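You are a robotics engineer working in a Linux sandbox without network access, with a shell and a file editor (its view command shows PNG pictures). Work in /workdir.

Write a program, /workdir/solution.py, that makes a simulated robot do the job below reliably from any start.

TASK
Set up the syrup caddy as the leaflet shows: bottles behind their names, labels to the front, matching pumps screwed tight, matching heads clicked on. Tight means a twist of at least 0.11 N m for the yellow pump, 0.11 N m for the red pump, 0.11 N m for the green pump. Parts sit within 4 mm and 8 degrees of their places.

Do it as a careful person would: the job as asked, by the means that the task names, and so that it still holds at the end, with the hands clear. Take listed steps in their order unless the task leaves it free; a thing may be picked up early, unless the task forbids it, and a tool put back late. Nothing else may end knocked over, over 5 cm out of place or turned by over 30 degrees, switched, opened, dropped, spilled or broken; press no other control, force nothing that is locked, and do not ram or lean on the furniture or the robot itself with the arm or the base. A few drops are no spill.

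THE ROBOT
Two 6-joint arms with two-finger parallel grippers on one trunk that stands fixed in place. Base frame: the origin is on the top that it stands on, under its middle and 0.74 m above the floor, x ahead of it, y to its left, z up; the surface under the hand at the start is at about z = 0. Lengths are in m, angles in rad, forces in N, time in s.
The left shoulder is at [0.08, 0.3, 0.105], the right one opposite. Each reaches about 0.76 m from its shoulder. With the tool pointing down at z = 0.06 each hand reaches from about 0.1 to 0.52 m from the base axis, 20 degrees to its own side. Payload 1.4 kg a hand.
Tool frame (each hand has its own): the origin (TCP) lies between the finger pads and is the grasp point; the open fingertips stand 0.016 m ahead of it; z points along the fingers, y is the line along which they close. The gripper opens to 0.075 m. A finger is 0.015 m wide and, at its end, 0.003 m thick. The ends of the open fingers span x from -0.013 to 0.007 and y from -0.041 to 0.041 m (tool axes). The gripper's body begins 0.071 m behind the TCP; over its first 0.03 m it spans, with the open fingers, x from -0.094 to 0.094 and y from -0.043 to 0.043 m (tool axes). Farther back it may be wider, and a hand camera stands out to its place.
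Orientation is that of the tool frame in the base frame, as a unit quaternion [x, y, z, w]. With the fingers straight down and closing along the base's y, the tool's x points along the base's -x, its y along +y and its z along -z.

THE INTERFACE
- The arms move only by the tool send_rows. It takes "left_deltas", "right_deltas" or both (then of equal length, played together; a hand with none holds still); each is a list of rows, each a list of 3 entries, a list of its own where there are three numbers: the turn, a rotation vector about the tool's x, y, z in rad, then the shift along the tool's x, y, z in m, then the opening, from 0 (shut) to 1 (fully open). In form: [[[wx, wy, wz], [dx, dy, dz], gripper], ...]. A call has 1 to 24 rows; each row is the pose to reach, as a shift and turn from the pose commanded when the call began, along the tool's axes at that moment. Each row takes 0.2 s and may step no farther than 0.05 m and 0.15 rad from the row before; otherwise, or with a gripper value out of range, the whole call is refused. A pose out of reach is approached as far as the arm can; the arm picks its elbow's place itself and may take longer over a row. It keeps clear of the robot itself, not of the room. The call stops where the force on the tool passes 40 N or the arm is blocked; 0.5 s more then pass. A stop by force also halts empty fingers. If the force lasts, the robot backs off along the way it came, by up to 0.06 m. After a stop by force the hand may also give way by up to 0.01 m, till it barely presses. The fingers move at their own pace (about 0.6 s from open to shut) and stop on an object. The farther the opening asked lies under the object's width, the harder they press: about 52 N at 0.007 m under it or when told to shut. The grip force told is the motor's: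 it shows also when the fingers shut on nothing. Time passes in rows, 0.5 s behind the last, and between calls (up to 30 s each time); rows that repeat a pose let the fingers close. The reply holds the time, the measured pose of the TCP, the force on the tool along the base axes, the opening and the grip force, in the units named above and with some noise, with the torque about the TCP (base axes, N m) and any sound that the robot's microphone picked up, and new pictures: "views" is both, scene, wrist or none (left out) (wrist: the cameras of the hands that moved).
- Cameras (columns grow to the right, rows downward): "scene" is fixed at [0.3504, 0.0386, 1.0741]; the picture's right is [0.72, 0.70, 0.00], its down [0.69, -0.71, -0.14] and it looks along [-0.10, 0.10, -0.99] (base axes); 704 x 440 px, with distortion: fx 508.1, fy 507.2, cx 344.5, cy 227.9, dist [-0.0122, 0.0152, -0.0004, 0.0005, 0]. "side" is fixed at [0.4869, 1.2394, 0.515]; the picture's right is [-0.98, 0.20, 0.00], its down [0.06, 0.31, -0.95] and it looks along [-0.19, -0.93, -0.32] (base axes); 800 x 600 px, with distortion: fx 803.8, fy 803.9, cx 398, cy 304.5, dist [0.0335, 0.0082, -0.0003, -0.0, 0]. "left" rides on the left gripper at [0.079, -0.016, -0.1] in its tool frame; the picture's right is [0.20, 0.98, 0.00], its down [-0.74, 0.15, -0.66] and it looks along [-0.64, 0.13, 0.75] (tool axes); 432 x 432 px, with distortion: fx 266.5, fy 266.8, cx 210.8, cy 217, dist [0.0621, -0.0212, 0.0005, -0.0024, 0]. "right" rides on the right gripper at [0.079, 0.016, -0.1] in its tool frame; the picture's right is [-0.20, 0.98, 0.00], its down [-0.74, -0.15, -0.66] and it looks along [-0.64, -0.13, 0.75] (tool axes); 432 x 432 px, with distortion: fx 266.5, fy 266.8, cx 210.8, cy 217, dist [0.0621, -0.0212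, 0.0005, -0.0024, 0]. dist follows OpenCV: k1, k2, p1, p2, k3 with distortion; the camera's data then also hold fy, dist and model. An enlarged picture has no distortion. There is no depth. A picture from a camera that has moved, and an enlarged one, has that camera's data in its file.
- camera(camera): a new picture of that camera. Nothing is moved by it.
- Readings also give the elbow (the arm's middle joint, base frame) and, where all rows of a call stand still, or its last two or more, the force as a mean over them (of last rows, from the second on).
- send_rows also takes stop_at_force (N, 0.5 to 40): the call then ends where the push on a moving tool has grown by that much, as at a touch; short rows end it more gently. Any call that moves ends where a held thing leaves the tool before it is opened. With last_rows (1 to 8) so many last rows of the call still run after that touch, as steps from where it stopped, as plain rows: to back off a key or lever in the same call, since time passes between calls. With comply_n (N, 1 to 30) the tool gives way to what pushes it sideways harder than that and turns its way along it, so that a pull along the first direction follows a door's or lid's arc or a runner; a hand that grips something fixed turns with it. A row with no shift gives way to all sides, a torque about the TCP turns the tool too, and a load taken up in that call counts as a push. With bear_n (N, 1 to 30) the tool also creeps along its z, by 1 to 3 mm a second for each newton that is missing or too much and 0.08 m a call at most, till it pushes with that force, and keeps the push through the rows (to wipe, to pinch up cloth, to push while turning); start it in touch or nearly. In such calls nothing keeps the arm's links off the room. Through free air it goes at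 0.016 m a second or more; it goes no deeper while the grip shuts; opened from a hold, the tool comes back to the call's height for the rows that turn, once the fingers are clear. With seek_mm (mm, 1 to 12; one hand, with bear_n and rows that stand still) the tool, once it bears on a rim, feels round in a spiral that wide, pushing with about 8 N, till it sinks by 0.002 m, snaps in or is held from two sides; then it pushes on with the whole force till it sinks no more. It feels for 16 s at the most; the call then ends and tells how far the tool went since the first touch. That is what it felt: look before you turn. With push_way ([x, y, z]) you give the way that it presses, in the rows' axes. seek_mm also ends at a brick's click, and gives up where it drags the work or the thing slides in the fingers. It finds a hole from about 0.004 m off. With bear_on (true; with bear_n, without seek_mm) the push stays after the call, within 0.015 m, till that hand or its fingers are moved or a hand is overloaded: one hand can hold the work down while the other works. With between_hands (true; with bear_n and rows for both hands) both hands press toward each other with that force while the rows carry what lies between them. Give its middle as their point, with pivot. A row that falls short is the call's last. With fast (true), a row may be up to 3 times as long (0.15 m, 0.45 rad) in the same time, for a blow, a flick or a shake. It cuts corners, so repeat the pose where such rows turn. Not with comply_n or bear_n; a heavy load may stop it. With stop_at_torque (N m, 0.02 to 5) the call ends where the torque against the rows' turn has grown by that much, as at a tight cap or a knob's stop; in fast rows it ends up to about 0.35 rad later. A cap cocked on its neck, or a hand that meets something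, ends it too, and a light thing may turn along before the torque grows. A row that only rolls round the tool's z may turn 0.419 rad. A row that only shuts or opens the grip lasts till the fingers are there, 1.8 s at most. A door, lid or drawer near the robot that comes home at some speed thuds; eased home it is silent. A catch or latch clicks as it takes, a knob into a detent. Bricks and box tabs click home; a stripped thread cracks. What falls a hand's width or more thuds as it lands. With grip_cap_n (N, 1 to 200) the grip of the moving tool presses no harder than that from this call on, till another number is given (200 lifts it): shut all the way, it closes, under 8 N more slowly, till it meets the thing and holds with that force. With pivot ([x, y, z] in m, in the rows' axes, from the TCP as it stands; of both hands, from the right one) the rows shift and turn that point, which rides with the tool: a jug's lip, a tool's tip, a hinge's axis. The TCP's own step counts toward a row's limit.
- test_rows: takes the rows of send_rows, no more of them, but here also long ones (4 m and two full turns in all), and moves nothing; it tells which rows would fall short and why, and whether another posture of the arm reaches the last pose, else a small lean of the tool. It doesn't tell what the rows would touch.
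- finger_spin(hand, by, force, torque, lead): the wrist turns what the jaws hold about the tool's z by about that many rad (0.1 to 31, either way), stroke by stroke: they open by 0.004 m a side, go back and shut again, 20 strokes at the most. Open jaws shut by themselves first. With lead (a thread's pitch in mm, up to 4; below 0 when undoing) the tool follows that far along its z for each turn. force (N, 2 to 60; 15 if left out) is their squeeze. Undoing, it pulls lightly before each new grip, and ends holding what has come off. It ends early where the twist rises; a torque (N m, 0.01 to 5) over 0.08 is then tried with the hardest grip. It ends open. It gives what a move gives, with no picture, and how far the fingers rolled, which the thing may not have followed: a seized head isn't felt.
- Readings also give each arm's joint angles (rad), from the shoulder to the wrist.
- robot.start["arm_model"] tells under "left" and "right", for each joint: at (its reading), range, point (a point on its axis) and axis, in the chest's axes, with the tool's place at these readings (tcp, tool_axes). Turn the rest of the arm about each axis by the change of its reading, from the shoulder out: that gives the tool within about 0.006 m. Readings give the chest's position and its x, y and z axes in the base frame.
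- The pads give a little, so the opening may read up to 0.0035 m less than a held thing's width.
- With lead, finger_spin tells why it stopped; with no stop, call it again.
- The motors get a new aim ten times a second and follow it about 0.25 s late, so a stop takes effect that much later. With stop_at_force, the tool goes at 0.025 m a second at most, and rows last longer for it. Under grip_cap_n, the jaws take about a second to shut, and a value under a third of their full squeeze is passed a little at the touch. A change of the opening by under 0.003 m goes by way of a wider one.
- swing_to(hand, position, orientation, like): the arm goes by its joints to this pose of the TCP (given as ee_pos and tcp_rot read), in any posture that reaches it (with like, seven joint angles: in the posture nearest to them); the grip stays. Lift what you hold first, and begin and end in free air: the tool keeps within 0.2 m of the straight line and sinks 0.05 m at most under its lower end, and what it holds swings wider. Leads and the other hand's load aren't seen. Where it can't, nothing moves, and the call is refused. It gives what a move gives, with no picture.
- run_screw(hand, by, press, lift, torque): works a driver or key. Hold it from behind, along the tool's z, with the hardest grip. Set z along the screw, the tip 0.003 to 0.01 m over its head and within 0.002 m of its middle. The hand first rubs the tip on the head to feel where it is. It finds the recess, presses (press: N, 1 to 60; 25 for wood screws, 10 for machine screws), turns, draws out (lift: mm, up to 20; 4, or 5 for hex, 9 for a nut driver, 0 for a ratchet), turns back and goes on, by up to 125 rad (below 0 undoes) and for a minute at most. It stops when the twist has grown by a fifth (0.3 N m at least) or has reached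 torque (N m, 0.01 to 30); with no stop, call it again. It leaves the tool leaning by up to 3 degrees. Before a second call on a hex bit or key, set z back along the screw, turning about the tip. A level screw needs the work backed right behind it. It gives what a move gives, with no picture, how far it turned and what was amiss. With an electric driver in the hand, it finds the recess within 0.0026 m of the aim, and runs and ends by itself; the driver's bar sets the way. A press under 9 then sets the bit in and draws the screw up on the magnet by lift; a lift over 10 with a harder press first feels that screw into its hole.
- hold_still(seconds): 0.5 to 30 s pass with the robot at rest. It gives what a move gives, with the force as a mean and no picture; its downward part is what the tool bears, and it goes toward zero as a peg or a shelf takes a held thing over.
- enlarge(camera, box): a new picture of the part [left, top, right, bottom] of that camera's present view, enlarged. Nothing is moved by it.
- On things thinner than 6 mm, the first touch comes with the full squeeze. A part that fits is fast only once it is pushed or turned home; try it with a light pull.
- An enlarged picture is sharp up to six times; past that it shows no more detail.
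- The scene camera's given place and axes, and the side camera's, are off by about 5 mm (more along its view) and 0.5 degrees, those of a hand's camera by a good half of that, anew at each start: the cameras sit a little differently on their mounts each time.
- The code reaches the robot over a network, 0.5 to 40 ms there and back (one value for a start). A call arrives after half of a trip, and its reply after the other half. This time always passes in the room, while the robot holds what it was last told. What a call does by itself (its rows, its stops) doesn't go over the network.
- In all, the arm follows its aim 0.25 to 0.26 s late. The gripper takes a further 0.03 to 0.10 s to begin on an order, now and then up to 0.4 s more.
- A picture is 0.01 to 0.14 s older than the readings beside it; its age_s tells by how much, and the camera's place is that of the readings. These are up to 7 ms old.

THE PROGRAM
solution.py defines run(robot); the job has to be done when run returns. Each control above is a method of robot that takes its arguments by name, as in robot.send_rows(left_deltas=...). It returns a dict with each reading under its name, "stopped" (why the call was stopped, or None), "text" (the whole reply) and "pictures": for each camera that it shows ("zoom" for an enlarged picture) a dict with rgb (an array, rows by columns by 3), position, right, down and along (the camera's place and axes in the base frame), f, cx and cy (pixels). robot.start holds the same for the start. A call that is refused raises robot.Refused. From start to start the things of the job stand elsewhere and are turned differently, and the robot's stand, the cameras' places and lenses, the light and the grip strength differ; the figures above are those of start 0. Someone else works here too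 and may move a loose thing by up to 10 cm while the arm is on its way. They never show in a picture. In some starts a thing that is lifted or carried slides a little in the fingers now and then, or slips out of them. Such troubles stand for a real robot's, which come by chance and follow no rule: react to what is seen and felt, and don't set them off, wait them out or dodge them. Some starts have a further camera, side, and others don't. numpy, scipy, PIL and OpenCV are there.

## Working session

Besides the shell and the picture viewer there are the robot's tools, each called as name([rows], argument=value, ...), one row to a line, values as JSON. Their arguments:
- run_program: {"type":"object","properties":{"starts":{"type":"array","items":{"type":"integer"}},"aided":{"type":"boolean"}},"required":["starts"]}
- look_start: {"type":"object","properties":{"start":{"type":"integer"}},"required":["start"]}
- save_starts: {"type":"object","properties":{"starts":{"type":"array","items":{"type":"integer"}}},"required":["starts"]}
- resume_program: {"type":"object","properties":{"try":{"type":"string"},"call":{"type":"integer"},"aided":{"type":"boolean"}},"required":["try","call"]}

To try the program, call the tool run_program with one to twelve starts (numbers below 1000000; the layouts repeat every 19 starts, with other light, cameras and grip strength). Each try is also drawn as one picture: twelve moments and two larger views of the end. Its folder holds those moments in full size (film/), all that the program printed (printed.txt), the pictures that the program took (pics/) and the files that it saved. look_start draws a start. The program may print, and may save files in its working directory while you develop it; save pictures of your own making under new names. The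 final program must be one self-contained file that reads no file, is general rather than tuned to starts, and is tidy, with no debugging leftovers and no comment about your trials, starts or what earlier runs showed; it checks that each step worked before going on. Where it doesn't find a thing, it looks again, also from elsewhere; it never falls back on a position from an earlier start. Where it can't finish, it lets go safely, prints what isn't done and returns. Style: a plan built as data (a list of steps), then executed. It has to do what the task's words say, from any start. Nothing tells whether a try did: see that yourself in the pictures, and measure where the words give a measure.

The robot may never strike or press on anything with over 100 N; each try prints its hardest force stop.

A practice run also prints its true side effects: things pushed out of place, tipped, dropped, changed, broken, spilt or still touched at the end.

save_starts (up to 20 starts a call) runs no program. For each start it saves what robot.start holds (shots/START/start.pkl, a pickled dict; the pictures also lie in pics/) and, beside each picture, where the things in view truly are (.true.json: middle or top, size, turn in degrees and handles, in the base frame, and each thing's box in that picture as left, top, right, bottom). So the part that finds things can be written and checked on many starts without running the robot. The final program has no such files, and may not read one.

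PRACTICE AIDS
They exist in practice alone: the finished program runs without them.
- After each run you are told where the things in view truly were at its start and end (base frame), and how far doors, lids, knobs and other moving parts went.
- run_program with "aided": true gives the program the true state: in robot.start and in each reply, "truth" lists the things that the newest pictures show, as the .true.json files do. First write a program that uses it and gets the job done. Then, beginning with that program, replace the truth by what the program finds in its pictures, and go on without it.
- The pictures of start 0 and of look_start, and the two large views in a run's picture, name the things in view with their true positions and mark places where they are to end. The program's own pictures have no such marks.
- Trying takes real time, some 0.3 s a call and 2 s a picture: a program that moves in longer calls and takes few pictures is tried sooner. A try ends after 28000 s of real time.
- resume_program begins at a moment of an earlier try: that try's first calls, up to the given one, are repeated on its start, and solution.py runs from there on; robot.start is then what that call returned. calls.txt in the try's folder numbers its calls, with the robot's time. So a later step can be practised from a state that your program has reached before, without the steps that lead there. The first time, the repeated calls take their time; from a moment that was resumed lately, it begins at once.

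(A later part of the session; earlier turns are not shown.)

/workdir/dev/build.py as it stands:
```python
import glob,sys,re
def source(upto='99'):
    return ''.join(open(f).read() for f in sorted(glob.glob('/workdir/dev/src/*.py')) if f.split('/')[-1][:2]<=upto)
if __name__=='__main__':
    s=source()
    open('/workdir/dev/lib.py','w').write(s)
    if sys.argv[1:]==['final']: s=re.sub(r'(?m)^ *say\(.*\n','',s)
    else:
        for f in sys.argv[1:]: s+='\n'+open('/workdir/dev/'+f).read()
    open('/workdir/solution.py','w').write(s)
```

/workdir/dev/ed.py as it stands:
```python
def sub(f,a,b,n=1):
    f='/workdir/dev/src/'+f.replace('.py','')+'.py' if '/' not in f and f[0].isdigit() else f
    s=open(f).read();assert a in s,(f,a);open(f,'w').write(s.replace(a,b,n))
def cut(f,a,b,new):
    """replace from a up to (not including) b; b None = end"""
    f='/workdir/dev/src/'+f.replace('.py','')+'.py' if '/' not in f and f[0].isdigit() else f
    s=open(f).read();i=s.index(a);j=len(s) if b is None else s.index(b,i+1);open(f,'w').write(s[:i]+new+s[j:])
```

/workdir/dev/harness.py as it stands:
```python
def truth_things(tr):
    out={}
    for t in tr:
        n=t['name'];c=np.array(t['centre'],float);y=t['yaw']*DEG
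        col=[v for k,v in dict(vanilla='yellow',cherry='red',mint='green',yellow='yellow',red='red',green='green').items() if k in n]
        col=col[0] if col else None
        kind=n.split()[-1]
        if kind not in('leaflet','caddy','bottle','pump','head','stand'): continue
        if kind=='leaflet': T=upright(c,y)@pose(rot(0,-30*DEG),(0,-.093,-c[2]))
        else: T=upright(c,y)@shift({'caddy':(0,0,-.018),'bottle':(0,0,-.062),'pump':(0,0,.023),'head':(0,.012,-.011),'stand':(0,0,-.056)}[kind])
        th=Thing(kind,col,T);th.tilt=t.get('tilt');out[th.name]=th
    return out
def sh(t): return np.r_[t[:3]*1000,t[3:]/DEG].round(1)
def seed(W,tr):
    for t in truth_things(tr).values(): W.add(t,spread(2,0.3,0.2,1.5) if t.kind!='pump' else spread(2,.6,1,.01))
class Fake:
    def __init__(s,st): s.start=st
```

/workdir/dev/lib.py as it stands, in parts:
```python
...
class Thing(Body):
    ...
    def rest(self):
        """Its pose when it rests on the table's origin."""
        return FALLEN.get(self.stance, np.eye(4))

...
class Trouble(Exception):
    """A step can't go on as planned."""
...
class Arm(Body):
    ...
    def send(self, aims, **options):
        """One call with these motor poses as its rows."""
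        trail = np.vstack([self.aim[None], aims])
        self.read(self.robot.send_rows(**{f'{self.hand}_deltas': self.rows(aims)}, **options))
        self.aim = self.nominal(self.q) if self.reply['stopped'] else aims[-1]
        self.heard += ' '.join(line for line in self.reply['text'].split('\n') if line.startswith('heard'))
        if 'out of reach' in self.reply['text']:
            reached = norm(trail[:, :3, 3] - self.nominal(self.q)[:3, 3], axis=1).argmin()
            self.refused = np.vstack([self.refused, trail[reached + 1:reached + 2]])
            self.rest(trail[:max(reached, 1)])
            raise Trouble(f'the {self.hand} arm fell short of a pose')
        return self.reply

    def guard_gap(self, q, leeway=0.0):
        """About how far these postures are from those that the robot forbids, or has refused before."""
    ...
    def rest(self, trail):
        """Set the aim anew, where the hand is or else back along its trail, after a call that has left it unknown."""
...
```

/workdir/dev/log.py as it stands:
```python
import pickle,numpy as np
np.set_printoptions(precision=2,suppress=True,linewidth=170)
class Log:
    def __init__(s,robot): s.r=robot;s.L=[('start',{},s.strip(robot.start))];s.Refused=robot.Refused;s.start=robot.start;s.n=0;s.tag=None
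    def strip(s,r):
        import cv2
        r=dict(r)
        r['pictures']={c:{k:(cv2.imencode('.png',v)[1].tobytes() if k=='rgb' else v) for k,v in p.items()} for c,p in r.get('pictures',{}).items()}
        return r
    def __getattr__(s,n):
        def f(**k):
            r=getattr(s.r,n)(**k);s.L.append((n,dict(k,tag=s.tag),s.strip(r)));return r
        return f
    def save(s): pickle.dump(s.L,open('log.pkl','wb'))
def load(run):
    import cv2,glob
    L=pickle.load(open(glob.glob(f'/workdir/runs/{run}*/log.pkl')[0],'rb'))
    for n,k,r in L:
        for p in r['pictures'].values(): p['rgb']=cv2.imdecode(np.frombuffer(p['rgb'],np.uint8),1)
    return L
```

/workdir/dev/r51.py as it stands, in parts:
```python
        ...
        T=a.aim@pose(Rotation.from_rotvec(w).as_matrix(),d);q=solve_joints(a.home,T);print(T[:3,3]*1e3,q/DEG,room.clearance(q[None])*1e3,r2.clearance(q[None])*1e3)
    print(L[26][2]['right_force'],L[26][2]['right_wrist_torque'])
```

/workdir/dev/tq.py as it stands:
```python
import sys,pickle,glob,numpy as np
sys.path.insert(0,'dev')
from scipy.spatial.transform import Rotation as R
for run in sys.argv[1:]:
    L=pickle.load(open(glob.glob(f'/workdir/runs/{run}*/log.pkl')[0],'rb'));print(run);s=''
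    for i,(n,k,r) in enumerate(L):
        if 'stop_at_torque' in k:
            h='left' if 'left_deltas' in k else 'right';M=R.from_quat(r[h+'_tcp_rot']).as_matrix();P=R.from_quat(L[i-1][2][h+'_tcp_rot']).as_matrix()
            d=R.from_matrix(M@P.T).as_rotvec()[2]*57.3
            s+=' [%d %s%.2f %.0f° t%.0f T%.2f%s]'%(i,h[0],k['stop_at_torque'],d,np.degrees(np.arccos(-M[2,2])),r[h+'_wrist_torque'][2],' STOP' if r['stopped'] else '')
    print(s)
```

```bash
cd /workdir; for s in 120 139; do awk '/STEP get the yellow head/,/STEP get the red/' runs/030_start$s/say.txt | cut -c1-170 | head -12; done; echo; awk '/STEP click the green/,0' runs/030_start139/say.txt | cut -c1-170 | head -60; grep -h END runs/030_*/say.txt | cut -c1-260 | head -3; python3 dev/tq.py 030 | tail -14; grep -il "crack\|thud" runs/030_*/*.txt
```

```text
STEP get the yellow head within reach 50
 #101 [1.6 -1.2 -1.7] c52 rh100 f91 | yh[0.93 0.94 0.94] d[-0.4 0.1 0.1 0 0.1 -0.6] e[-12.6 -3.2 -0 -0.6]
 #104 [0.4 -0 -0.4] c52 rh86 f84 | yh[0.94 0.95] d[-0.1 -0.1 0 -0 0 0.3] e[-11.7 -3.3 0 -0.3]
 #111 [-0.3 -0.1 0.1] c70 rh97 f82 | yh[0.94 0.96 0.96 0.97] d[-0.2 0 -0.4 0.1 0.4 -0.8] e[-11.8 -3.1 0 -0.9]
 label yellow bottle bottle [nan nan nan nan] 34
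 #115 [0.2 -1.7 -0.3] yb95 f86 | yh[0.90 0.98 0.98] d[0.5 0.1 -0.5 -1 2.3 -1.4] e[-11.5 -1.8 1.8 0.4]
 label yellow bottle bottle [nan nan nan nan] 34
 #122 [0.7 0.2 -1.6] yb97 f94 | yh[0.96 0.96] d[-0 0.3 0.1 -0.1 -0 0.1] e[-10.4 -1.7 0.1 0.1]
STEP get the red head within reach 123
STEP get the yellow head within reach 40
 #87 [0.5 -0.1 -1 ] c67 rh100 f99 | yh[0.97 0.98 0.98] d[-0.1 -0.2 0.1 0.2 0 -1.1] e[1.3 9.8 0.3 0.6]
 #90 [0.6 0.1 -0.5] c59 f91 | yh[0.97 0.98 0.98] d[-0.5 -0.2 -0.1 0.1 0 -0.1] e[0.8 9.6 0.2 0.5]
 #95 [-0.1 -0.1 0.1] c67 rh97 f75 | yh[0.88 0.99 0.99 0.99] d[0.9 0.1 -2 0.1 1.3 -4.7] e[1.9 10 0.1 1.7]
 label yellow bottle bottle [nan nan nan nan] 35
 #98 [0.1 -1.3 -0.2] yb97 f83 | yh[0.99 0.99 0.99 0.99] d[0.1 0.1 -0.2 -0.5 0 -0.1] e[-0.9 10.9 1.2 1.5]
 label yellow bottle bottle [nan nan nan nan] 35
 #105 [0.9 1 -1.3] yb100 f95 | yh[0.99 0.99 0.99 0.98] d[-0.2 -0.4 0.1 -0.1 -0 -0.1] e[0.3 11.8 0.1 0.9]
STEP get the red head within reach 106

STEP click the green head on 577
 #582 [-0.4 1.8 0 ] s76 f99 | gh[0.95 0.95] d[0.1 0.2 0 0.1 0.1 0.7] e[4.7 11.5 -0.3 1 ]
 #585 [-0 0.4 -0 ] s80 f97 | gh[0.84 0.84 0.85 0.84 0.85 0.57] d[0 -0 -0 0 0.1 0.1] e[4.7 11.5 -0.3 1 ]
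 #591 [-0.1 0.6 -0.4] s80 f79 | gh[0.94 0.95 0.95 0.95] d[-0 -0.1 -0.3 -0.1 0.1 -0.2] e[4.7 11.9 0.4 1.6]
TROUBLE the left arm was stopped: stopped in row 10 (left hand): the held thing left the tool; the commanded pose is now the measured one
STEP free the left hand 593
STEP free the right hand 595
STEP look the table over 595
 search leaflet leaflet 0.81 [435 20 0];
 search green head head 0.82 [244 -97 0]; left-si 0.62 [235 -101 12]; right-s 0.48 [252 -88 12]; upturne 0.96 [244 -96 21];
STEP get the green head within reach 605
 fingers 0.95 {'fingers': np.float64(0.9487179487179487)}
 label yellow bottle bottle [nan nan -0.08 nan] -137
 #608 [4 3 -5.7] c98 s90 yb62 yh83 rb12 yp67 f95 | 
 label green bottle bottle [nan 0.03 nan nan] -135
 label yellow bottle bottle [nan nan 0.02 nan] -137
 label red bottle bottle [nan 0.16 nan nan] -135
 #611 [-1.8 -1.2 0.8] c81 s81 gb78 yb77 yh100 rb46 gp98 yp93 f81 | 
 #614 [1.5 -0.7 -2.1] c52 s92 yb25 rb8 f96 | 
 #617 [0.2 0.5 0.3] s91 gh81 f85 | 
 search green head head 0.59 [242 -99 -0]; left-si 0.42 [232 -105 12]; right-s 0.53 [249 -93 12]; upturne 0.84 [241 -100 21];
 #644 [0.3 -0.6 -0.1] s82 f90 | gh[0.77 0.77 0.77 0.77] d[-2.9 2.6 0 -0.2 -0.6 -0.2] e[-16.7 29.1 21.4 0.1]
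 #647 [0.2 0.6 0 ] s61 f95 | gh[0.78 0.80] d[-0 -0 0 0 0.3 0.4] e[-16.7 29.1 21.5 -0.3]
 #652 [-0.1 0 -0.1] s71 f69 | gh[0.73 0.81 0.82 0.82] d[-0.5 0.1 -2.8 -0.3 -0.4 0 ] e[-16.3 29.5 21.9 1.8]
 #655 [1.6 -1.6 -0 ] s67 f85 | gh[0.80 0.80 0.79 0.80] d[-0 -0 -0.1 -0.3 0.1 -0.1] e[0.8 33.4 21.7 0.1]
 #662 [-0.8 -1.6 -0.9] s83 f99 | gh[0.84 0.84 0.84 0.84] d[-0.9 1.4 0 0 0 1.3] e[-1.1 32.4 20.8 0 ]
 label green bottle bottle [nan -0.16 -0.11 nan] -136
 #671 [-0.7 1.1 -1.1] c57 s72 gb61 rb24 gp73 f76 | gh[0.67 0.86 0.86] d[1.3 2.8 1.2 -0.4 -0.1 -0.6] e[0.2 35.2 22.1 0.2]
 label green bottle bottle [nan -0 nan nan] -135
 #674 [-0.5 -0.5 -0 ] c95 s55 gb48 f82 | gh[0.78 0.83 0.83] d[-0.1 0 -0.1 0.3 0.1 0.5] e[0.1 35.2 22 0 ]
 label green bottle bottle [nan -0.07 -0.11 nan] -135
 label red bottle bottle [nan nan -0.09 nan] -135
 #682 [0.8 0.4 0.3] c57 s77 gb53 rb47 gp82 rp89 f83 | gh[0.95 0.99 0.99 0.99] d[-0.7 -0.1 -0.9 0.9 -0.4 0.6] e[0 35.2 23 0.7]
 #686 [-0 0 -0] f75 | gh[0.83 0.84 0.70 0.70] d[0.1 0.1 -0.1 -0 -0 -0.2] e[-10.4 31.9 6.6 -32.2]
 search leaflet leaflet 0.77 [432 17 0];
 search green head head 0.42 [145 -166 0]; left-si 0.60 [149 -155 13]; right-s 0.62 [148 -155 11]; upturne 0.39 [143 -163 20];
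 #700 [0.8 0.5 0.4] s88 gh58 f96 | 
 search green head head 0.33 [146 -163 -0]; left-si 0.61 [147 -154 12]; right-s 0.60 [147 -153 12]; upturne 0.38 [143 -162 21];
 #711 [0.7 0.7 0.8] f91 | gh[0.56 0.56 0.54 0.54] d[-1.4 -1.1 -0.3 -1.7 0.9 -0.1] e[2.3 32.7 -0.5 79.5]
 #714 [0.4 0.3 0.1] f97 | gh[0.49 0.52 0.52 0.49] d[-0.2 -0.5 0 0.1 -0 0.2] e[2 32.3 -0.5 79.6]
 #719 [0 0 -0] f80 | gh[0.40 0.42 0.42 0.43] d[0 0 0 0 0 0] e[0.6 31.6 -1.1 80.4]
 #721 [0 0 -0] f82 | gh[0.44 0.43 0.43 0.44] d[0 0 0 0 0 0] e[0.6 31.6 -1.1 80.4]
TROUBLE the green head is not where it was thought to be
STEP free the left hand 722
STEP free the right hand 722
 #725 [0 0 -0] f82 | gh[0.44 0.19 0.29 0.32] d[0 0 0 0 0 0] e[1.3 32.6 -0.6 78.9]
STEP look the table over 730
 search leaflet leaflet 0.75 [432 17 -0];
 out of place green head 0.15
 out of place green head 0.15
 search green head head 0.58 [164 -172 -0]; left-si 0.63 [167 -160 12]; right-s 0.97 [167 -160 12]; upturne 0.44 [161 -175 21];
STEP get the green head within reach 739
 #740 [0.4 0.1 0.1] gh100 f97 | 
 search green head head 0.47 [163 -172 -0]; left-si 0.62 [166 -160 12]; right-s 0.99 [166 -160 12]; upturne 0.43 [162 -172 21];
 #751 [0.4 0.4 0.6] f91 | gh[0.96 0.96 0.96 0.97] d[-1.8 -0.3 -0.3 -0.8 0.8 0.3] e[-11.3 10.8 13.9 59.6]
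 #754 [0.2 0.2 0.1] f97 | gh[0.86 0.87 0.81] d[-0.1 -0.4 -0 0.2 -0.1 0.1] e[-11.4 10.3 13.9 59.6]
 #762 [-0 -0 0] f80 | gh[0.84 0.82 0.87] d[-0.3 -0.3 -0.4 -0.1 -0.2 -0.4] e[-12.3 10.7 13.8 58.9]
 #766 [-0 0 -0] f77 | gh[0.76 0.78 0.78] d[0.1 -0.1 0 0.1 -0.2 0 ] e[-2.3 10 5.7 2.2]
 search leaflet leaflet 0.80 [432 17 0];
 search green head head 0.86 [195 -133 0]; left-si 0.46 [198 -142 12]; right-s 0.46 [188 -125 12]; upturne 0.69 [196 -133 20];
030
 [249 l0.13 -144° t3 T0.04] [250 l0.13 -65° t2 T0.02] [259 l0.13 -144° t2 T0.04] [260 l0.13 -65° t2 T0.04] [270 l0.13 -144° t2 T0.06] [271 l0.13 -65° t2 T0.08] [282 l0.24 -1° t2 T0.04] [283 l0.24 -7° t2 T0.05] [284 l0.24 -8° t2 T0.01] [285 l0.24 -7° t2 T0.03] [286 l0.24 -7° t2 T0.05] [287 l0.24 -7° t2 T0.01] [288 l0.24 -8° t2 T0.07] [289 l0.24 -7° t2 T0.06] [290 l0.24 -8° t2 T0.06] [291 l0.24 -7° t2 T0.08] [292 l0.24 -7° t2 T0.13] [293 l0.24 -2° t2 T0.13] [294 l0.24 -2° t2 T0.15] [295 l0.24 -2° t2 T0.19] [296 l0.24 -2° t2 T0.14] [297 l0.24 -2° t2 T0.15] [298 l0.24 -2° t2 T0.17] [299 l0.24 -2° t2 T0.22] [300 l0.24 -2° t2 T0.20] [301 l0.24 -2° t2 T0.25] [302 l0.24 -2° t2 T0.22] [303 l0.24 -0° t2 T0.47] [349 l0.13 -144° t3 T0.07] [350 l0.13 -65° t2 T0.07] [359 l0.13 -144° t2 T0.01] [360 l0.13 -65° t2 T0.03] [368 l0.13 -140° t2 T0.06] [369 l0.13 -69° t2 T0.05] [378 l0.24 -2° t2 T0.06] [379 l0.24 -7° t2 T0.04] [380 l0.24 -8° t2 T0.03] [381 l0.24 -7° t2 T0.07] [382 l0.24 -7° t2 T0.03] [383 l0.24 -8° t2 T0.08] [384 l0.24 -7° t2 T0.06] [385 l0.24 -7° t2 T0.03] [386 l0.24 -8° t2 T0.02] [387 l0.24 -7° t2 T0.07] [388 l0.24 -7° t2 T0.06] [389 l0.24 -7° t2 T0.17] [390 l0.24 -2° t2 T0.14] [391 l0.24 -2° t2 T0.20] [392 l0.24 -2° t2 T0.19] [393 l0.24 -2° t2 T0.21] [394 l0.24 -2° t2 T0.25] [395 l0.24 -2° t2 T0.22] [396 l0.24 -1° t2 T0.41] [448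 l0.13 -145° t2 T0.04] [449 l0.13 -65° t2 T0.05] [457 l0.13 -140° t2 T0.05] [458 l0.13 -69° t1 T0.04] [469 l0.13 -144° t1 T0.04] [470 l0.13 -65° t1 T0.04] [480 l0.24 -1° t2 T0.05] [481 l0.24 -7° t1 T0.03] [482 l0.24 -8° t2 T0.04] [483 l0.24 -7° t2 T0.06] [484 l0.24 -7° t2 T0.06] [485 l0.24 -8° t2 T0.04] [486 l0.24 -8° t2 T0.02] [487 l0.24 -7° t2 T0.07] [488 l0.24 -8° t2 T0.03] [489 l0.24 -7° t1 T0.08] [490 l0.24 -8° t1 T0.08] [491 l0.24 -7° t2 T0.14] [492 l0.24 -2° t2 T0.18] [493 l0.24 -2° t2 T0.21] [494 l0.24 -2° t2 T0.26] [495 l0.24 -2° t2 T0.23] [496 l0.24 -2° t2 T0.17] [497 l0.24 -2° t2 T0.19] [498 l0.24 -1° t2 T0.41]
```

View /workdir/runs/030_start139/film.png

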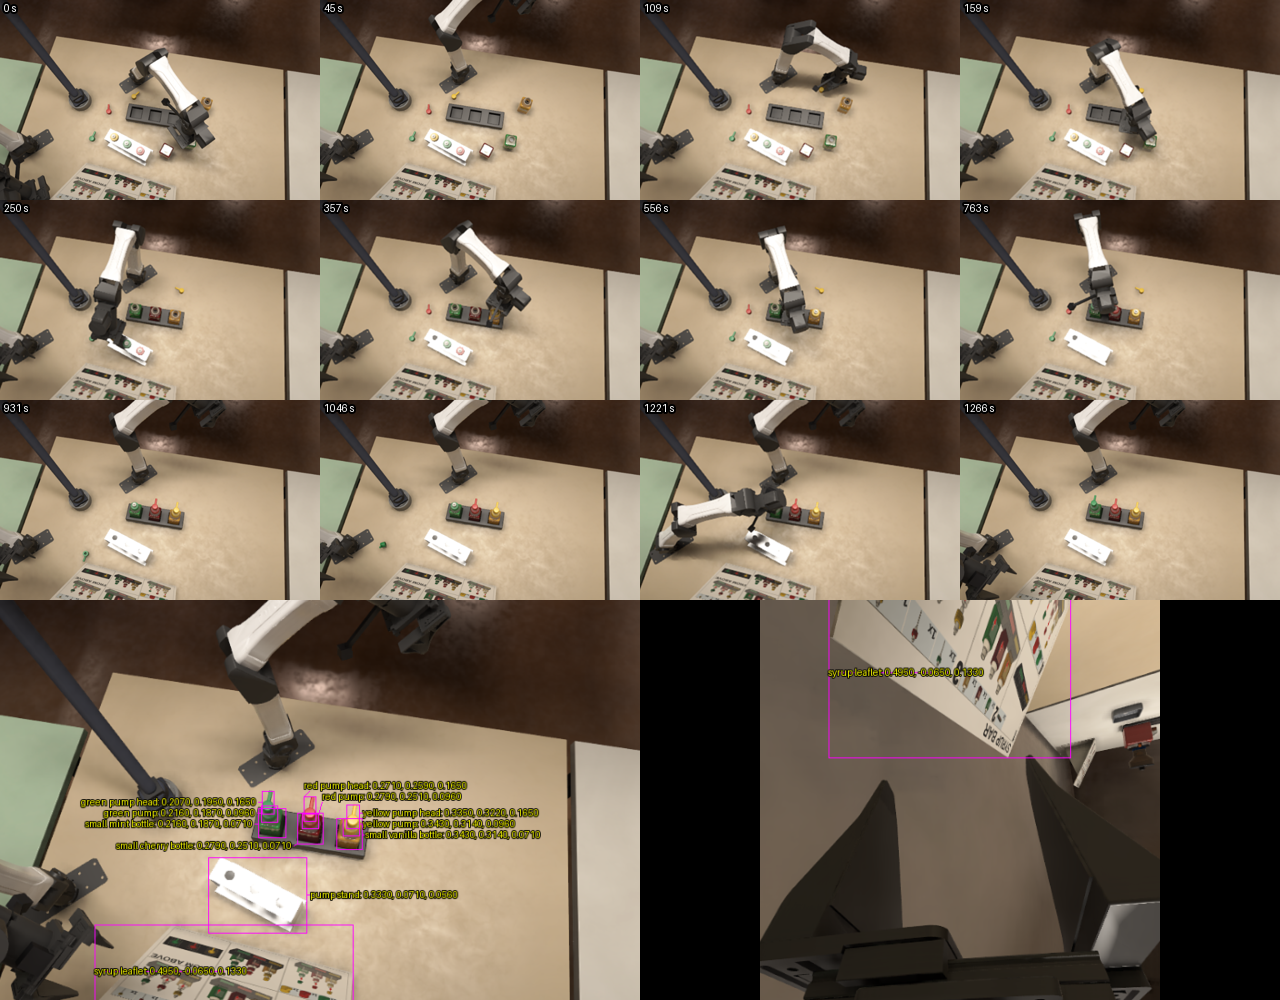

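```bash
cd /workdir; cat dev/fs2.py; cd dev; python3 fs2.py 030_start115 2>&1 | cut -c1-400 | tail -12; cd ..; awk '/STEP screw the green/,0' runs/030_start115/say.txt | grep -v label | cut -c1-150 | head -30
```

```text
import sys,pickle,glob,os,re;sys.path.insert(0,'/workdir/dev')
from lib import *
np.set_printoptions(precision=0,suppress=True,linewidth=170)
for f in sorted(glob.glob(f'/workdir/runs/{sys.argv[1]}*/log.pkl')):
    L=pickle.load(open(f,'rb'))
    for i,(n,k,r) in enumerate(L):
        if n=='send_rows' and 'out of reach' in r['text']:
            h=[x for x in k if x.endswith('deltas')][0][:-7];T=pose(Rotation.from_quat(r[h+'_tcp_rot']).as_matrix(),r[h+'_ee_pos']);q=solve_joints(shift(SHOULDERS[h]),T)
            P=place(T,GUARDED)[None];g=norm(np.maximum(abs(P-CORES)-CORE_SIZES,0),axis=-1)-KEPT_OFF
            print(f.split('/')[3],i,h,T[:3,3]*1e3,q/DEG,g.ravel()*1e3,[l[:200] for l in r['text'].split('\n') if 'out of reach' in l])
030_start115 427 right [ 346. -245.  139.] [14. 13. 87. 79. -2. 14.] [478. 529. 201. 178. 313. 310.] ["right hand out of reach, approached as far as the arm can: row 1 (row 1: the arm can't take that pose from this posture; short by 0.0 m and 0.07 rad)"]
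STEP screw the green pump tight 368
 #370 [0.7 0.6 0.1] c77 s94 gb76 rb86 rp100 yh88 f76 | gp[0.85 0.86 0.86] d[-0 -0.1 0 -0.2 -0 0 ] e[-4.8 -2.4 0 -14.5]
 #373 [-0.4 0.8 -0.1] c73 s96 gb80 rb38 yh78 f61 | gp[0.92 0.92 0.92] d[0.1 -0.2 -0.1 -0.2 -0.3 0 ] e[-4.7 -2.8 -0.1 -14.4]
 stroke False False 210 115.7 0 None 0.01
 #382 [0.5 -0.2 0.2] c78 s95 gb59 rb42 yh85 f62 | gp[0.90 0.91 0.91] d[-0.4 0.5 0.8 -0.3 0 0 ] e[-4.6 -3 0.9 -165.4]
 stroke False False 209 114.7 0 None 0.06
 #391 [0.7 -0.2 0.2] c79 s93 gb59 rb46 yh71 f65 | gp[0.90 0.91 0.91 0.91] d[-0.4 0.1 -0.3 0.1 -0.1 0 ] e[-4.8 -2.6 0.8 43.6]
 stroke False False 209 112.7 1 None 0.03
 #400 [0.3 0.1 0.1] c79 s95 gb61 rb58 yh86 f62 | gp[0.91 0.91 0.91 0.91] d[-0.1 0.1 -0.2 -0.1 -0.1 0 ] e[-4.7 -2.5 0.9 -107.4]
 stroke True True 95 110.8 0 None 0.53
TROUBLE the right arm fell short of a pose
STEP free the left hand 429
STEP free the right hand 429
STEP look the table over 430
 search leaflet leaflet 0.92 [491 6 0];
STEP screw the green pump tight 440
 #443 [0.6 0 0.4] c94 s97 gb60 rb73 rp97 f72 | gp[0.86 0.90 0.89 0.90] d[0.1 -0.1 -0.3 0.1 0.1 -0 ] e[-5 -2.6 0.6 -12.4]
 #446 [0.2 -0.3 -0.2] c93 s94 gb65 rb21 rp100 f69 | gp[0.93 0.93 0.93 0.92] d[0.1 -0.1 -0.1 0.2 -0 -0 ] e[-4.9 -2.7 0.4 -12.5]
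 stroke True True 0 110.3 8 None 0.35
 #455 [-0.1 -0.1 0.1] c87 s95 gb60 rb38 rp100 f66 | gp[0.92 0.92 0.92 0.92] d[0 0.1 -0.1 -0 0.1 -0 ] e[-4.7 -2.6 0.3 -12.5]
STEP click the yellow head on 457
 #459 [-0.6 -0.1 -0.4] c71 s89 gb100 f92 | yh[0.95 0.94 0.85 0.95] d[0.1 -0.2 -0.3 0.1 -0.1 0.2] e[-4.5 -2.4 0.2 -0.2]
 #462 [-0.4 0.4 0.2] c57 s88 rh100 f94 | yh[0.93 0.94 0.94 0.91] d[0 -0.1 -0 0 -0 0 ] e[-4.5 -2.5 0.2 -0.2]
 #467 [-0.1 -0.3 -0.7] c79 s87 rh100 f73 | yh[0.91 0.61 0.55 0.53] d[-0.4 0.1 -0.9 0.1 -0.3 0 ] e[-4.4 -1.5 0.1 -0.4]
 #471 [0.3 -0.8 -1 ] c98 s85 rb48 yb75 rp97 f88 | yh[0.59 0.96 0.51 0.96] d[1.3 -0 -0.3 -0.3 -1.8 -1.1] e[-4.7 -0.9 0.7 0.3] yp[0.92 0.92 0.91 0.91] d
 #476 [0.2 -0 -0 ] c96 s74 rb53 yb95 rp99 f83 | yh[0.79 0.47 0.52 0.78 0.51 0.46 0.47] d[-0 0 -0 -0 -0.1 0.1] e[-4.5 -2 0.2 -0.1] yp[0.90 0.90 0.90 0.
 press -4.6 heard: snap
 #485 [0.1 -0 -0.1] s85 rb58 yb100 rp90 yp90 f93 | yh[0.99 0.99 0.99] d[0 -0.1 0.3 0.6 0.3 -0.4] e[-4 -2.1 0.6 -0.3]
STEP click the red head on 486
 #489 [0.4 0.7 0.2] c71 s92 f76 | rh[0.94 0.95] d[-0.2 -0.2 -0 -0 0.1 -0.1] e[-5.6 -2.9 0.5 0.1]
```

```bash
cd /workdir/dev; python3 - <<'E'
from ed import *
sub('40_arm','''            self.refused = np.vstack([self.refused, trail[reached + 1:reached + 2]])
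            self.rest(trail[:max(reached, 1)])
            raise Trouble(f'the {self.hand} arm fell short of a pose')
''','''            self.rest(trail[:max(reached, 1)])
            if len(aims) > 1:
                self.refused = np.vstack([self.refused, trail[reached + 1:reached + 2]])
                raise Trouble(f'the {self.hand} arm fell short of a pose')
''')
import pickle
L=pickle.load(open('/workdir/runs/030_start115/log.pkl','rb'))
for i in (425,426,427,428): print(i,L[i][0],L[i][2]['right_opening'],L[i][2]['right_wrist_torque'],L[i][2]['right_joint angles'][-1],L[i][2]['t'])
E
python3 build.py log.py harness.py r2.py
```

```text
425 send_rows 0.0339 [0.0, -0.14, 0.19] -0.232 755.8
426 send_rows 0.0339 [-0.05, -0.16, 0.53] -0.23 757.8
427 send_rows 0.0519 [-0.03, 0.0, 0.02] -0.237 759.1
428 swing_to 0.0519 [0.0, -0.02, -0.01] -0.237 759.9
```

run_program(starts=[121,122,123,126,127,129,130,131,158,134,147,137], aided=true)

```text
start 121: the program ran to its end; ended at 1017 s after 625 calls; force stops 0; side effects: none; picture: runs/031_start121/film.png
truly, at the start (base frame, m): small vanilla bottle middle [0.467, 0.38, 0.062], turned 96.0 degrees; small cherry bottle middle [0.4, 0.028, 0.062], turned -152.0 degrees; small mint bottle middle [0.487, 0.075, 0.062], turned -134.0 degrees; yellow pump middle [0.22, -0.125, 0.089], turned -128.0 degrees; yellow pump head middle [0.201, -0.001, 0.011], turned -49.0 degrees; red pump middle [0.296, -0.027, 0.089], turned -128.0 degrees; red pump head middle [0.146, 0.082, 0.011], turned -140.0 degrees; green pump middle [0.258, -0.076, 0.089], turned -128.0 degrees; green pump head middle [0.092, -0.1, 0.011], turned -159.0 degrees; syrup caddy middle [0.315, 0.145, 0.018], turned -135.0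 degrees; pump stand middle [0.258, -0.076, 0.056], turned -128.0 degrees; syrup leaflet middle [0.534, -0.106, 0.133], turned -138.0 degrees
truly, at the end (base frame, m): small vanilla bottle middle [0.378, 0.209, 0.071], turned -137.0 degrees; small cherry bottle middle [0.315, 0.145, 0.071], turned -137.0 degrees; small mint bottle middle [0.251, 0.081, 0.071], turned -137.0 degrees; yellow pump middle [0.378, 0.209, 0.096], turned -79.0 degrees; yellow pump head middle [0.37, 0.217, 0.165], turned -135.0 degrees; red pump middle [0.315, 0.145, 0.096], turned -109.0 degrees; red pump head middle [0.306, 0.153, 0.165], turned -134.0 degrees; green pump middle [0.251, 0.081, 0.096], turned -108.0 degrees; green pump head middle [0.243, 0.089, 0.165], turned -135.0 degrees; syrup leaflet middle [0.534, -0.106, 0.133], turned -138.0 degrees; pump stand middle [0.258, -0.076, 0.056], turned -128.0 degrees
Could not click the yellow head on: there is no clear way for the yellow head. 444
Could not click the yellow head on: there is no clear way for the yellow head. 549
The caddy is set up.

start 122: the program ran to its end; ended at 1156 s after 879 calls; force stops 0; side effects: none; picture: runs/031_start122/film.png
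truly, at the start (base frame, m): small vanilla bottle middle [0.392, 0.26, 0.062], turned -153.0 degrees; small cherry bottle middle [0.353, 0.099, 0.062], turned -7.0 degrees; small mint bottle middle [0.503, 0.131, 0.062], turned -98.0 degrees; yellow pump middle [0.218, -0.133, 0.089], turned -120.0 degrees; yellow pump head middle [0.108, 0.026, 0.011], turned -150.0 degrees; red pump middle [0.279, -0.026, 0.089], turned -120.0 degrees; red pump head middle [0.087, -0.052, 0.011], turned -123.0 degrees; green pump middle [0.249, -0.08, 0.089], turned -120.0 degrees; green pump head middle [0.049, 0.103, 0.011], turned -144.0 degrees; syrup caddy middle [0.244, 0.145, 0.018], turned -135.0 degrees; pump stand middle [0.249, -0.08, 0.056], turned -120.0 degrees; syrup leaflet middle [0.572, -0.053, 0.133], turned -131.0 degrees
truly, at the end (base frame, m): small vanilla bottle middle [0.308, 0.208, 0.071], turned -137.0 degrees; small cherry bottle middle [0.244, 0.145, 0.071], turned -136.0 degrees; small mint bottle middle [0.18, 0.082, 0.071], turned -137.0 degrees; yellow pump middle [0.308, 0.208, 0.096], turned -61.0 degrees; yellow pump head middle [0.3, 0.217, 0.165], turned -135.0 degrees; red pump middle [0.244, 0.145, 0.096], turned -106.0 degrees; red pump head middle [0.236, 0.153, 0.165], turned -135.0 degrees; green pump middle [0.18, 0.081, 0.096], turned -122.0 degrees; green pump head middle [0.172, 0.09, 0.165], turned -135.0 degrees; pump stand middle [0.249, -0.08, 0.056], turned -120.0 degrees; syrup leaflet middle [0.572, -0.053, 0.133], turned -131.0 degrees
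Could not read the names on the caddy: the names on the caddy could not be read. 52
Could not get the red head within reach: the left arm was stopped: stopped in row 5 (left hand): the held thing left the tool; the commanded pose is now the measured one. 236
Could not click the green head on: the left arm does not reach that far. 810
Could not free the left hand: Number of samples, -3, must be non-negative.. 811
ution.py", line 1747, in approach
    return arm.eased(raised(tool, np.linspace(0, height, int(height / 0.004) + 2)))
                                  ~~~~~~~~~~~^^^^^^^^^^^^^^^^^^^^^^^^^^^^^^^^^^^^
    raise ValueError(
        f"Number of samples, {num}, must be non-negative."
    )
ValueError: Number of samples, -3, must be non-negative.

Could not click the green head on: no hand can take the green head to its place. 822
The caddy is set up.

start 123: the program ran to its end; ended at 956 s after 582 calls; force stops 0; side effects: none; picture: runs/031_start123/film.png
truly, at the start (base frame, m): small vanilla bottle middle [0.436, 0.372, 0.062], turned 59.0 degrees; small cherry bottle middle [0.478, 0.184, 0.062], turned 156.0 degrees; small mint bottle middle [0.524, 0.338, 0.062], turned -87.0 degrees; yellow pump middle [0.312, -0.056, 0.089], turned -112.0 degrees; yellow pump head middle [0.211, 0.05, 0.011], turned -156.0 degrees; red pump middle [0.359, 0.059, 0.089], turned -112.0 degrees; red pump head middle [0.133, 0.038, 0.011], turned -142.0 degrees; green pump middle [0.336, 0.001, 0.089], turned -112.0 degrees; green pump head middle [0.078, 0.092, 0.011], turned -147.0 degrees; syrup caddy middle [0.315, 0.216, 0.018], turned -135.0 degrees; pump stand middle [0.336, 0.001, 0.056], turned -112.0 degrees; syrup leaflet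 middle [0.554, -0.063, 0.133], turned -132.0 degrees
truly, at the end (base frame, m): small vanilla bottle middle [0.378, 0.279, 0.071], turned -136.0 degrees; small cherry bottle middle [0.315, 0.216, 0.071], turned -138.0 degrees; small mint bottle middle [0.251, 0.151, 0.071], turned -136.0 degrees; yellow pump middle [0.378, 0.279, 0.096], turned -46.0 degrees; yellow pump head middle [0.37, 0.287, 0.165], turned -136.0 degrees; red pump middle [0.315, 0.216, 0.096], turned -93.0 degrees; red pump head middle [0.306, 0.224, 0.165], turned -135.0 degrees; green pump middle [0.251, 0.151, 0.096], turned -93.0 degrees; green pump head middle [0.243, 0.16, 0.165], turned -135.0 degrees; syrup leaflet middle [0.554, -0.063, 0.133], turned -132.0 degrees; pump stand middle [0.336, 0.001, 0.056], turned -112.0 degrees
The caddy is set up.

start 126: the program ran to its end; ended at 935 s after 584 calls; force stops 0; side effects: none; picture: runs/031_start126/film.png
truly, at the start (base frame, m): small vanilla bottle middle [0.48, 0.287, 0.062], turned -92.0 degrees; small cherry bottle middle [0.441, 0.043, 0.062], turned -128.0 degrees; small mint bottle middle [0.559, 0.165, 0.062], turned -134.0 degrees; yellow pump middle [0.242, -0.122, 0.089], turned -139.0 degrees; yellow pump head middle [0.151, 0.059, 0.011], turned -178.0 degrees; red pump middle [0.335, -0.04, 0.089], turned -139.0 degrees; red pump head middle [0.113, -0.002, 0.011], turned -133.0 degrees; green pump middle [0.289, -0.081, 0.089], turned -139.0 degrees; green pump head middle [0.137, -0.097, 0.011], turned -142.0 degrees; pump stand middle [0.289, -0.081, 0.056], turned -139.0 degrees; syrup caddy middle [0.315, 0.145, 0.018], turned -135.0 degrees; syrup leaflet middle [0.501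, -0.192, 0.133], turned -132.0 degrees
truly, at the end (base frame, m): small vanilla bottle middle [0.378, 0.208, 0.071], turned -136.0 degrees; small cherry bottle middle [0.315, 0.145, 0.071], turned -137.0 degrees; small mint bottle middle [0.251, 0.081, 0.071], turned -137.0 degrees; yellow pump middle [0.378, 0.208, 0.096], turned -92.0 degrees; yellow pump head middle [0.37, 0.217, 0.165], turned -136.0 degrees; red pump middle [0.315, 0.145, 0.096], turned -123.0 degrees; red pump head middle [0.306, 0.153, 0.165], turned -135.0 degrees; green pump middle [0.251, 0.081, 0.096], turned -137.0 degrees; green pump head middle [0.242, 0.09, 0.165], turned -135.0 degrees; syrup leaflet middle [0.501, -0.192, 0.133], turned -132.0 degrees
The caddy is set up.

start 127: the program ran to its end; ended at 956 s after 623 calls; force stops 0; side effects: none; picture: runs/031_start127/film.png
truly, at the start (base frame, m): small vanilla bottle middle [0.461, 0.224, 0.062], turned 54.0 degrees; small cherry bottle middle [0.398, 0.124, 0.062], turned -46.0 degrees; small mint bottle middle [0.495, 0.395, 0.062], turned -120.0 degrees; yellow pump middle [0.225, -0.07, 0.089], turned -127.0 degrees; yellow pump head middle [0.164, 0.114, 0.011], turned -56.0 degrees; red pump middle [0.3, 0.028, 0.089], turned -127.0 degrees; red pump head middle [0.067, 0.049, 0.011], turned -117.0 degrees; green pump middle [0.262, -0.021, 0.089], turned -127.0 degrees; green pump head middle [0.124, 0.002, 0.011], turned 77.0 degrees; syrup caddy middle [0.315, 0.216, 0.018], turned -135.0 degrees; syrup leaflet middle [0.463, -0.088, 0.133], turned -136.0 degrees; pump stand middle [0.262, -0.021, 0.056], turned -127.0 degrees
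truly, at the end (base frame, m): small vanilla bottle middle [0.378, 0.279, 0.071], turned -137.0 degrees; small cherry bottle middle [0.315, 0.215, 0.071], turned -136.0 degrees; small mint bottle middle [0.251, 0.152, 0.071], turned -138.0 degrees; yellow pump middle [0.378, 0.279, 0.096], turned -63.0 degrees; yellow pump head middle [0.37, 0.288, 0.165], turned -135.0 degrees; red pump middle [0.315, 0.215, 0.096], turned -91.0 degrees; red pump head middle [0.306, 0.224, 0.165], turned -135.0 degrees; green pump middle [0.251, 0.152, 0.096], turned -124.0 degrees; green pump head middle [0.242, 0.161, 0.165], turned -136.0 degrees; syrup leaflet middle [0.463, -0.088, 0.133], turned -136.0 degrees; pump stand middle [0.262, -0.021, 0.056], turned -127.0 degrees; syrup caddy middle [0.315, 0.216, 0.018], turned -135.0 degrees
The caddy is set up.

start 129: the program ran to its end; ended at 1343 s after 783 calls; force stops 0; side effects: none; picture: runs/031_start129/film.png
truly, at the start (base frame, m): small vanilla bottle middle [0.379, 0.327, 0.062], turned -131.0 degrees; small cherry bottle middle [0.449, 0.057, 0.062], turned 37.0 degrees; small mint bottle middle [0.538, 0.132, 0.062], turned -34.0 degrees; yellow pump middle [0.304, -0.113, 0.089], turned -142.0 degrees; yellow pump head middle [0.096, 0.072, 0.011], turned -161.0 degrees; red pump middle [0.402, -0.037, 0.089], turned -142.0 degrees; red pump head middle [0.104, -0.051, 0.011], turned -81.0 degrees; green pump middle [0.353, -0.075, 0.089], turned -142.0 degrees; green pump head middle [0.019, -0.106, 0.011], turned -166.0 degrees; syrup caddy middle [0.279, 0.11, 0.018], turned -135.0 degrees; pump stand middle [0.353, -0.075, 0.056], turned -142.0 degrees; syrup leaflet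 middle [0.526, -0.16, 0.133], turned -137.0 degrees
truly, at the end (base frame, m): small vanilla bottle middle [0.343, 0.173, 0.071], turned -137.0 degrees; small cherry bottle middle [0.279, 0.11, 0.071], turned -137.0 degrees; small mint bottle middle [0.216, 0.046, 0.071], turned -137.0 degrees; yellow pump middle [0.343, 0.173, 0.096], turned -123.0 degrees; yellow pump head middle [0.335, 0.182, 0.165], turned -135.0 degrees; red pump middle [0.279, 0.11, 0.096], turned -152.0 degrees; red pump head middle [0.271, 0.118, 0.165], turned -135.0 degrees; green pump middle [0.216, 0.046, 0.096], turned -152.0 degrees; green pump head middle [0.207, 0.055, 0.165], turned -135.0 degrees; syrup leaflet middle [0.526, -0.16, 0.133], turned -137.0 degrees; pump stand middle [0.353, -0.075, 0.056], turned -142.0 degrees
Could not get the green head within reach: the green head is not where it was thought to be. 128
Could not get the green head within reach: the green head has not been found. 196
The caddy is set up.

start 130: the program ran to its end; ended at 1016 s after 821 calls; force stops 0; side effects: none; picture: runs/031_start130/film.png
truly, at the start (base frame, m): small vanilla bottle middle [0.37, 0.387, 0.062], turned -118.0 degrees; small cherry bottle middle [0.448, 0.099, 0.062], turned -124.0 degrees; small mint bottle middle [0.496, 0.276, 0.062], turned 38.0 degrees; yellow pump middle [0.242, -0.026, 0.089], turned -163.0 degrees; yellow pump head middle [0.093, 0.162, 0.011], turned 26.0 degrees; red pump middle [0.36, 0.01, 0.089], turned -163.0 degrees; red pump head middle [0.072, 0.092, 0.011], turned -154.0 degrees; green pump middle [0.301, -0.008, 0.089], turned -163.0 degrees; green pump head middle [0.144, -0.111, 0.011],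 turned -129.0 degrees; syrup caddy middle [0.279, 0.18, 0.018], turned -135.0 degrees; pump stand middle [0.301, -0.008, 0.056], turned -163.0 degrees; syrup leaflet middle [0.544, -0.075, 0.133], turned -131.0 degrees
truly, at the end (base frame, m): small vanilla bottle middle [0.343, 0.244, 0.071], turned -137.0 degrees; small cherry bottle middle [0.279, 0.18, 0.071], turned -137.0 degrees; small mint bottle middle [0.216, 0.117, 0.071], turned -138.0 degrees; yellow pump middle [0.343, 0.244, 0.096], turned -120.0 degrees; yellow pump head middle [0.334, 0.252, 0.165], turned -135.0 degrees; red pump middle [0.279, 0.18, 0.096], turned -152.0 degrees; red pump head middle [0.271, 0.188, 0.165], turned -135.0 degrees; green pump middle [0.216, 0.117, 0.096], turned -153.0 degrees; green pump head middle [0.207, 0.125, 0.165], turned -135.0 degrees; syrup leaflet middle [0.544, -0.075, 0.133], turned -131.0 degrees
The caddy is set up.

start 131: the program ran to its end; ended at 967 s after 662 calls; force stops 0; side effects: none; picture: runs/031_start131/film.png
truly, at the start (base frame, m): small vanilla bottle middle [0.456, 0.37, 0.062], turned -103.0 degrees; small cherry bottle middle [0.429, 0.167, 0.062], turned 34.0 degrees; small mint bottle middle [0.584, 0.257, 0.062], turned -100.0 degrees; yellow pump middle [0.298, -0.023, 0.089], turned -113.0 degrees; yellow pump head middle [0.115, 0.18, 0.011], turned -178.0 degrees; red pump middle [0.347, 0.091, 0.089], turned -113.0 degrees; red pump head middle [0.07, 0.076, 0.011], turned -94.0 degrees; green pump middle [0.322, 0.034, 0.089], turned -113.0 degrees; green pump head middle [0.158, -0.078, 0.011], turned -108.0 degrees; syrup caddy middle [0.315, 0.216, 0.018], turned -135.0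 degrees; pump stand middle [0.322, 0.034, 0.056], turned -113.0 degrees; syrup leaflet middle [0.561, -0.038, 0.133], turned -137.0 degrees
truly, at the end (base frame, m): small vanilla bottle middle [0.378, 0.279, 0.071], turned -137.0 degrees; small cherry bottle middle [0.315, 0.216, 0.071], turned -138.0 degrees; small mint bottle middle [0.251, 0.152, 0.071], turned -136.0 degrees; yellow pump middle [0.378, 0.279, 0.096], turned -61.0 degrees; yellow pump head middle [0.37, 0.288, 0.165], turned -135.0 degrees; red pump middle [0.315, 0.216, 0.096], turned -93.0 degrees; red pump head middle [0.306, 0.224, 0.165], turned -135.0 degrees; green pump middle [0.251, 0.152, 0.096], turned -107.0 degrees; green pump head middle [0.243, 0.16, 0.165], turned -135.0 degrees
The caddy is set up.

start 158: the program ran to its end; ended at 1013 s after 826 calls; force stops 0; side effects: none; picture: runs/031_start158/film.png
truly, at the start (base frame, m): small vanilla bottle middle [0.378, 0.469, 0.062], turned 34.0 degrees; small cherry bottle middle [0.445, 0.194, 0.062], turned -154.0 degrees; small mint bottle middle [0.473, 0.304, 0.062], turned 44.0 degrees; yellow pump middle [0.278, 0.043, 0.089], turned -153.0 degrees; yellow pump head middle [0.132, 0.237, 0.011], turned -172.0 degrees; red pump middle [0.388, 0.099, 0.089], turned -153.0 degrees; red pump head middle [0.117, 0.089, 0.011], turned -122.0 degrees; green pump middle [0.333, 0.071, 0.089], turned -153.0 degrees; green pump head middle [0.189, -0.04, 0.011], turned -147.0 degrees; syrup caddy middle [0.279, 0.251, 0.018], turned -135.0 degrees; pump stand middle [0.333, 0.071, 0.056], turned -153.0 degrees; syrup leaflet middle [0.495, -0.065, 0.133], turned -139.0 degrees
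truly, at the end (base frame, m): small vanilla bottle middle [0.344, 0.314, 0.071], turned -136.0 degrees; small cherry bottle middle [0.28, 0.251, 0.071], turned -137.0 degrees; small mint bottle middle [0.216, 0.187, 0.071], turned -137.0 degrees; yellow pump middle [0.344, 0.314, 0.096], turned -104.0 degrees; yellow pump head middle [0.335, 0.323, 0.165], turned -136.0 degrees; red pump middle [0.279, 0.251, 0.096], turned -137.0 degrees; red pump head middle [0.271, 0.259, 0.165], turned -135.0 degrees; green pump middle [0.216, 0.187, 0.096], turned -151.0 degrees; green pump head middle [0.207, 0.196, 0.165], turned -135.0 degrees; syrup leaflet middle [0.495, -0.065, 0.133], turned -139.0 degrees
Could not get the yellow head within reach: the yellow head is not where it was thought to be. 230
The caddy is set up.

start 134: the program ran to its end; ended at 896 s after 535 calls; force stops 0; side effects: none; picture: runs/031_start134/film.png
truly, at the start (base frame, m): small vanilla bottle middle [0.118, -0.078, 0.062], turned -7.0 degrees; small cherry bottle middle [0.279, -0.014, 0.062], turned 17.0 degrees; small mint bottle middle [0.129, 0.062, 0.062], turned 86.0 degrees; yellow pump middle [0.583, -0.22, 0.089], turned -28.0 degrees; yellow pump head middle [0.41, -0.309, 0.011], turned -41.0 degrees; red pump middle [0.474, -0.161, 0.089], turned -28.0 degrees; red pump head middle [0.34, -0.372, 0.011], turned -14.0 degrees; green pump middle [0.528, -0.19, 0.089], turned -28.0 degrees; green pump head middle [0.44, -0.454, 0.011], turned -2.0 degrees; pump stand middle [0.528, -0.19, 0.056], turned -28.0 degrees; syrup caddy middle [0.279, -0.18, 0.018], turned -45.0 degrees; syrup leaflet middle [0.562, 0.076, 0.133], turned -45.0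 degrees
truly, at the end (base frame, m): small vanilla bottle middle [0.216, -0.117, 0.071], turned -47.0 degrees; small cherry bottle middle [0.28, -0.18, 0.071], turned -47.0 degrees; small mint bottle middle [0.343, -0.244, 0.071], turned -48.0 degrees; yellow pump middle [0.216, -0.117, 0.096], turned 13.0 degrees; yellow pump head middle [0.207, -0.125, 0.165], turned -45.0 degrees; red pump middle [0.28, -0.18, 0.096], turned -16.0 degrees; red pump head middle [0.271, -0.189, 0.165], turned -45.0 degrees; green pump middle [0.343, -0.244, 0.096], turned -33.0 degrees; green pump head middle [0.335, -0.253, 0.165], turned -45.0 degrees
The caddy is set up.

start 147: the program ran to its end; ended at 932 s after 574 calls; force stops 0; side effects: none; picture: runs/031_start147/film.png
truly, at the start (base frame, m): small vanilla bottle middle [0.387, 0.355, 0.062], turned -57.0 degrees; small cherry bottle middle [0.483, 0.088, 0.062], turned -23.0 degrees; small mint bottle middle [0.503, 0.195, 0.062], turned -78.0 degrees; yellow pump middle [0.352, -0.101, 0.089], turned -128.0 degrees; yellow pump head middle [0.222, 0.19, 0.011], turned 109.0 degrees; red pump middle [0.428, -0.003, 0.089], turned -128.0 degrees; red pump head middle [0.215, -0.013, 0.011], turned -93.0 degrees; green pump middle [0.39, -0.052, 0.089], turned -128.0 degrees; green pump head middle [0.111, -0.045, 0.011], turned -130.0 degrees; syrup caddy middle [0.35, 0.18, 0.018], turned -135.0 degrees; pump stand middle [0.39, -0.052, 0.056], turned -128.0 degrees; syrup leaflet middle [0.606, -0.086, 0.133], turned -134.0 degrees
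truly, at the end (base frame, m): small vanilla bottle middle [0.414, 0.244, 0.071], turned -137.0 degrees; small cherry bottle middle [0.35, 0.18, 0.071], turned -137.0 degrees; small mint bottle middle [0.286, 0.117, 0.071], turned -137.0 degrees; yellow pump middle [0.414, 0.244, 0.096], turned -93.0 degrees; yellow pump head middle [0.405, 0.252, 0.165], turned -135.0 degrees; red pump middle [0.35, 0.18, 0.096], turned -122.0 degrees; red pump head middle [0.342, 0.189, 0.165], turned -135.0 degrees; green pump middle [0.286, 0.117, 0.096], turned -122.0 degrees; green pump head middle [0.277, 0.125, 0.165], turned -134.0 degrees; pump stand middle [0.39, -0.052, 0.056], turned -128.0 degrees
The caddy is set up.

start 137: the program ran to its end; ended at 947 s after 580 calls; force stops 0; side effects: none; picture: runs/031_start137/film.png
truly, at the start (base frame, m): small vanilla bottle middle [0.4, 0.428, 0.062], turned -152.0 degrees; small cherry bottle middle [0.438, 0.173, 0.062], turned 5.0 degrees; small mint bottle middle [0.506, 0.288, 0.062], turned -85.0 degrees; yellow pump middle [0.263, -0.029, 0.089], turned -157.0 degrees; yellow pump head middle [0.105, 0.152, 0.011], turned -131.0 degrees; red pump middle [0.377, 0.018, 0.089], turned -157.0 degrees; red pump head middle [0.07, 0.105, 0.011], turned -86.0 degrees; green pump middle [0.32, -0.006, 0.089], turned -157.0 degrees; green pump head middle [0.099, -0.052, 0.011], turned -101.0 degrees; syrup caddy middle [0.315, 0.216, 0.018], turned -135.0 degrees; pump stand middle [0.32, -0.006, 0.056], turned -157.0 degrees; syrup leaflet middle [0.616, -0.031, 0.133], turned -138.0 degrees
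truly, at the end (base frame, m): small vanilla bottle middle [0.378, 0.279, 0.071], turned -137.0 degrees; small cherry bottle middle [0.315, 0.215, 0.071], turned -135.0 degrees; small mint bottle middle [0.251, 0.152, 0.071], turned -138.0 degrees; yellow pump middle [0.378, 0.279, 0.096], turned -105.0 degrees; yellow pump head middle [0.37, 0.288, 0.165], turned -135.0 degrees; red pump middle [0.315, 0.215, 0.096], turned -135.0 degrees; red pump head middle [0.307, 0.223, 0.165], turned -135.0 degrees; green pump middle [0.251, 0.152, 0.096], turned -138.0 degrees; green pump head middle [0.243, 0.161, 0.165], turned -136.0 degrees; pump stand middle [0.32, -0.006, 0.056], turned -157.0 degrees
The caddy is set up.
```

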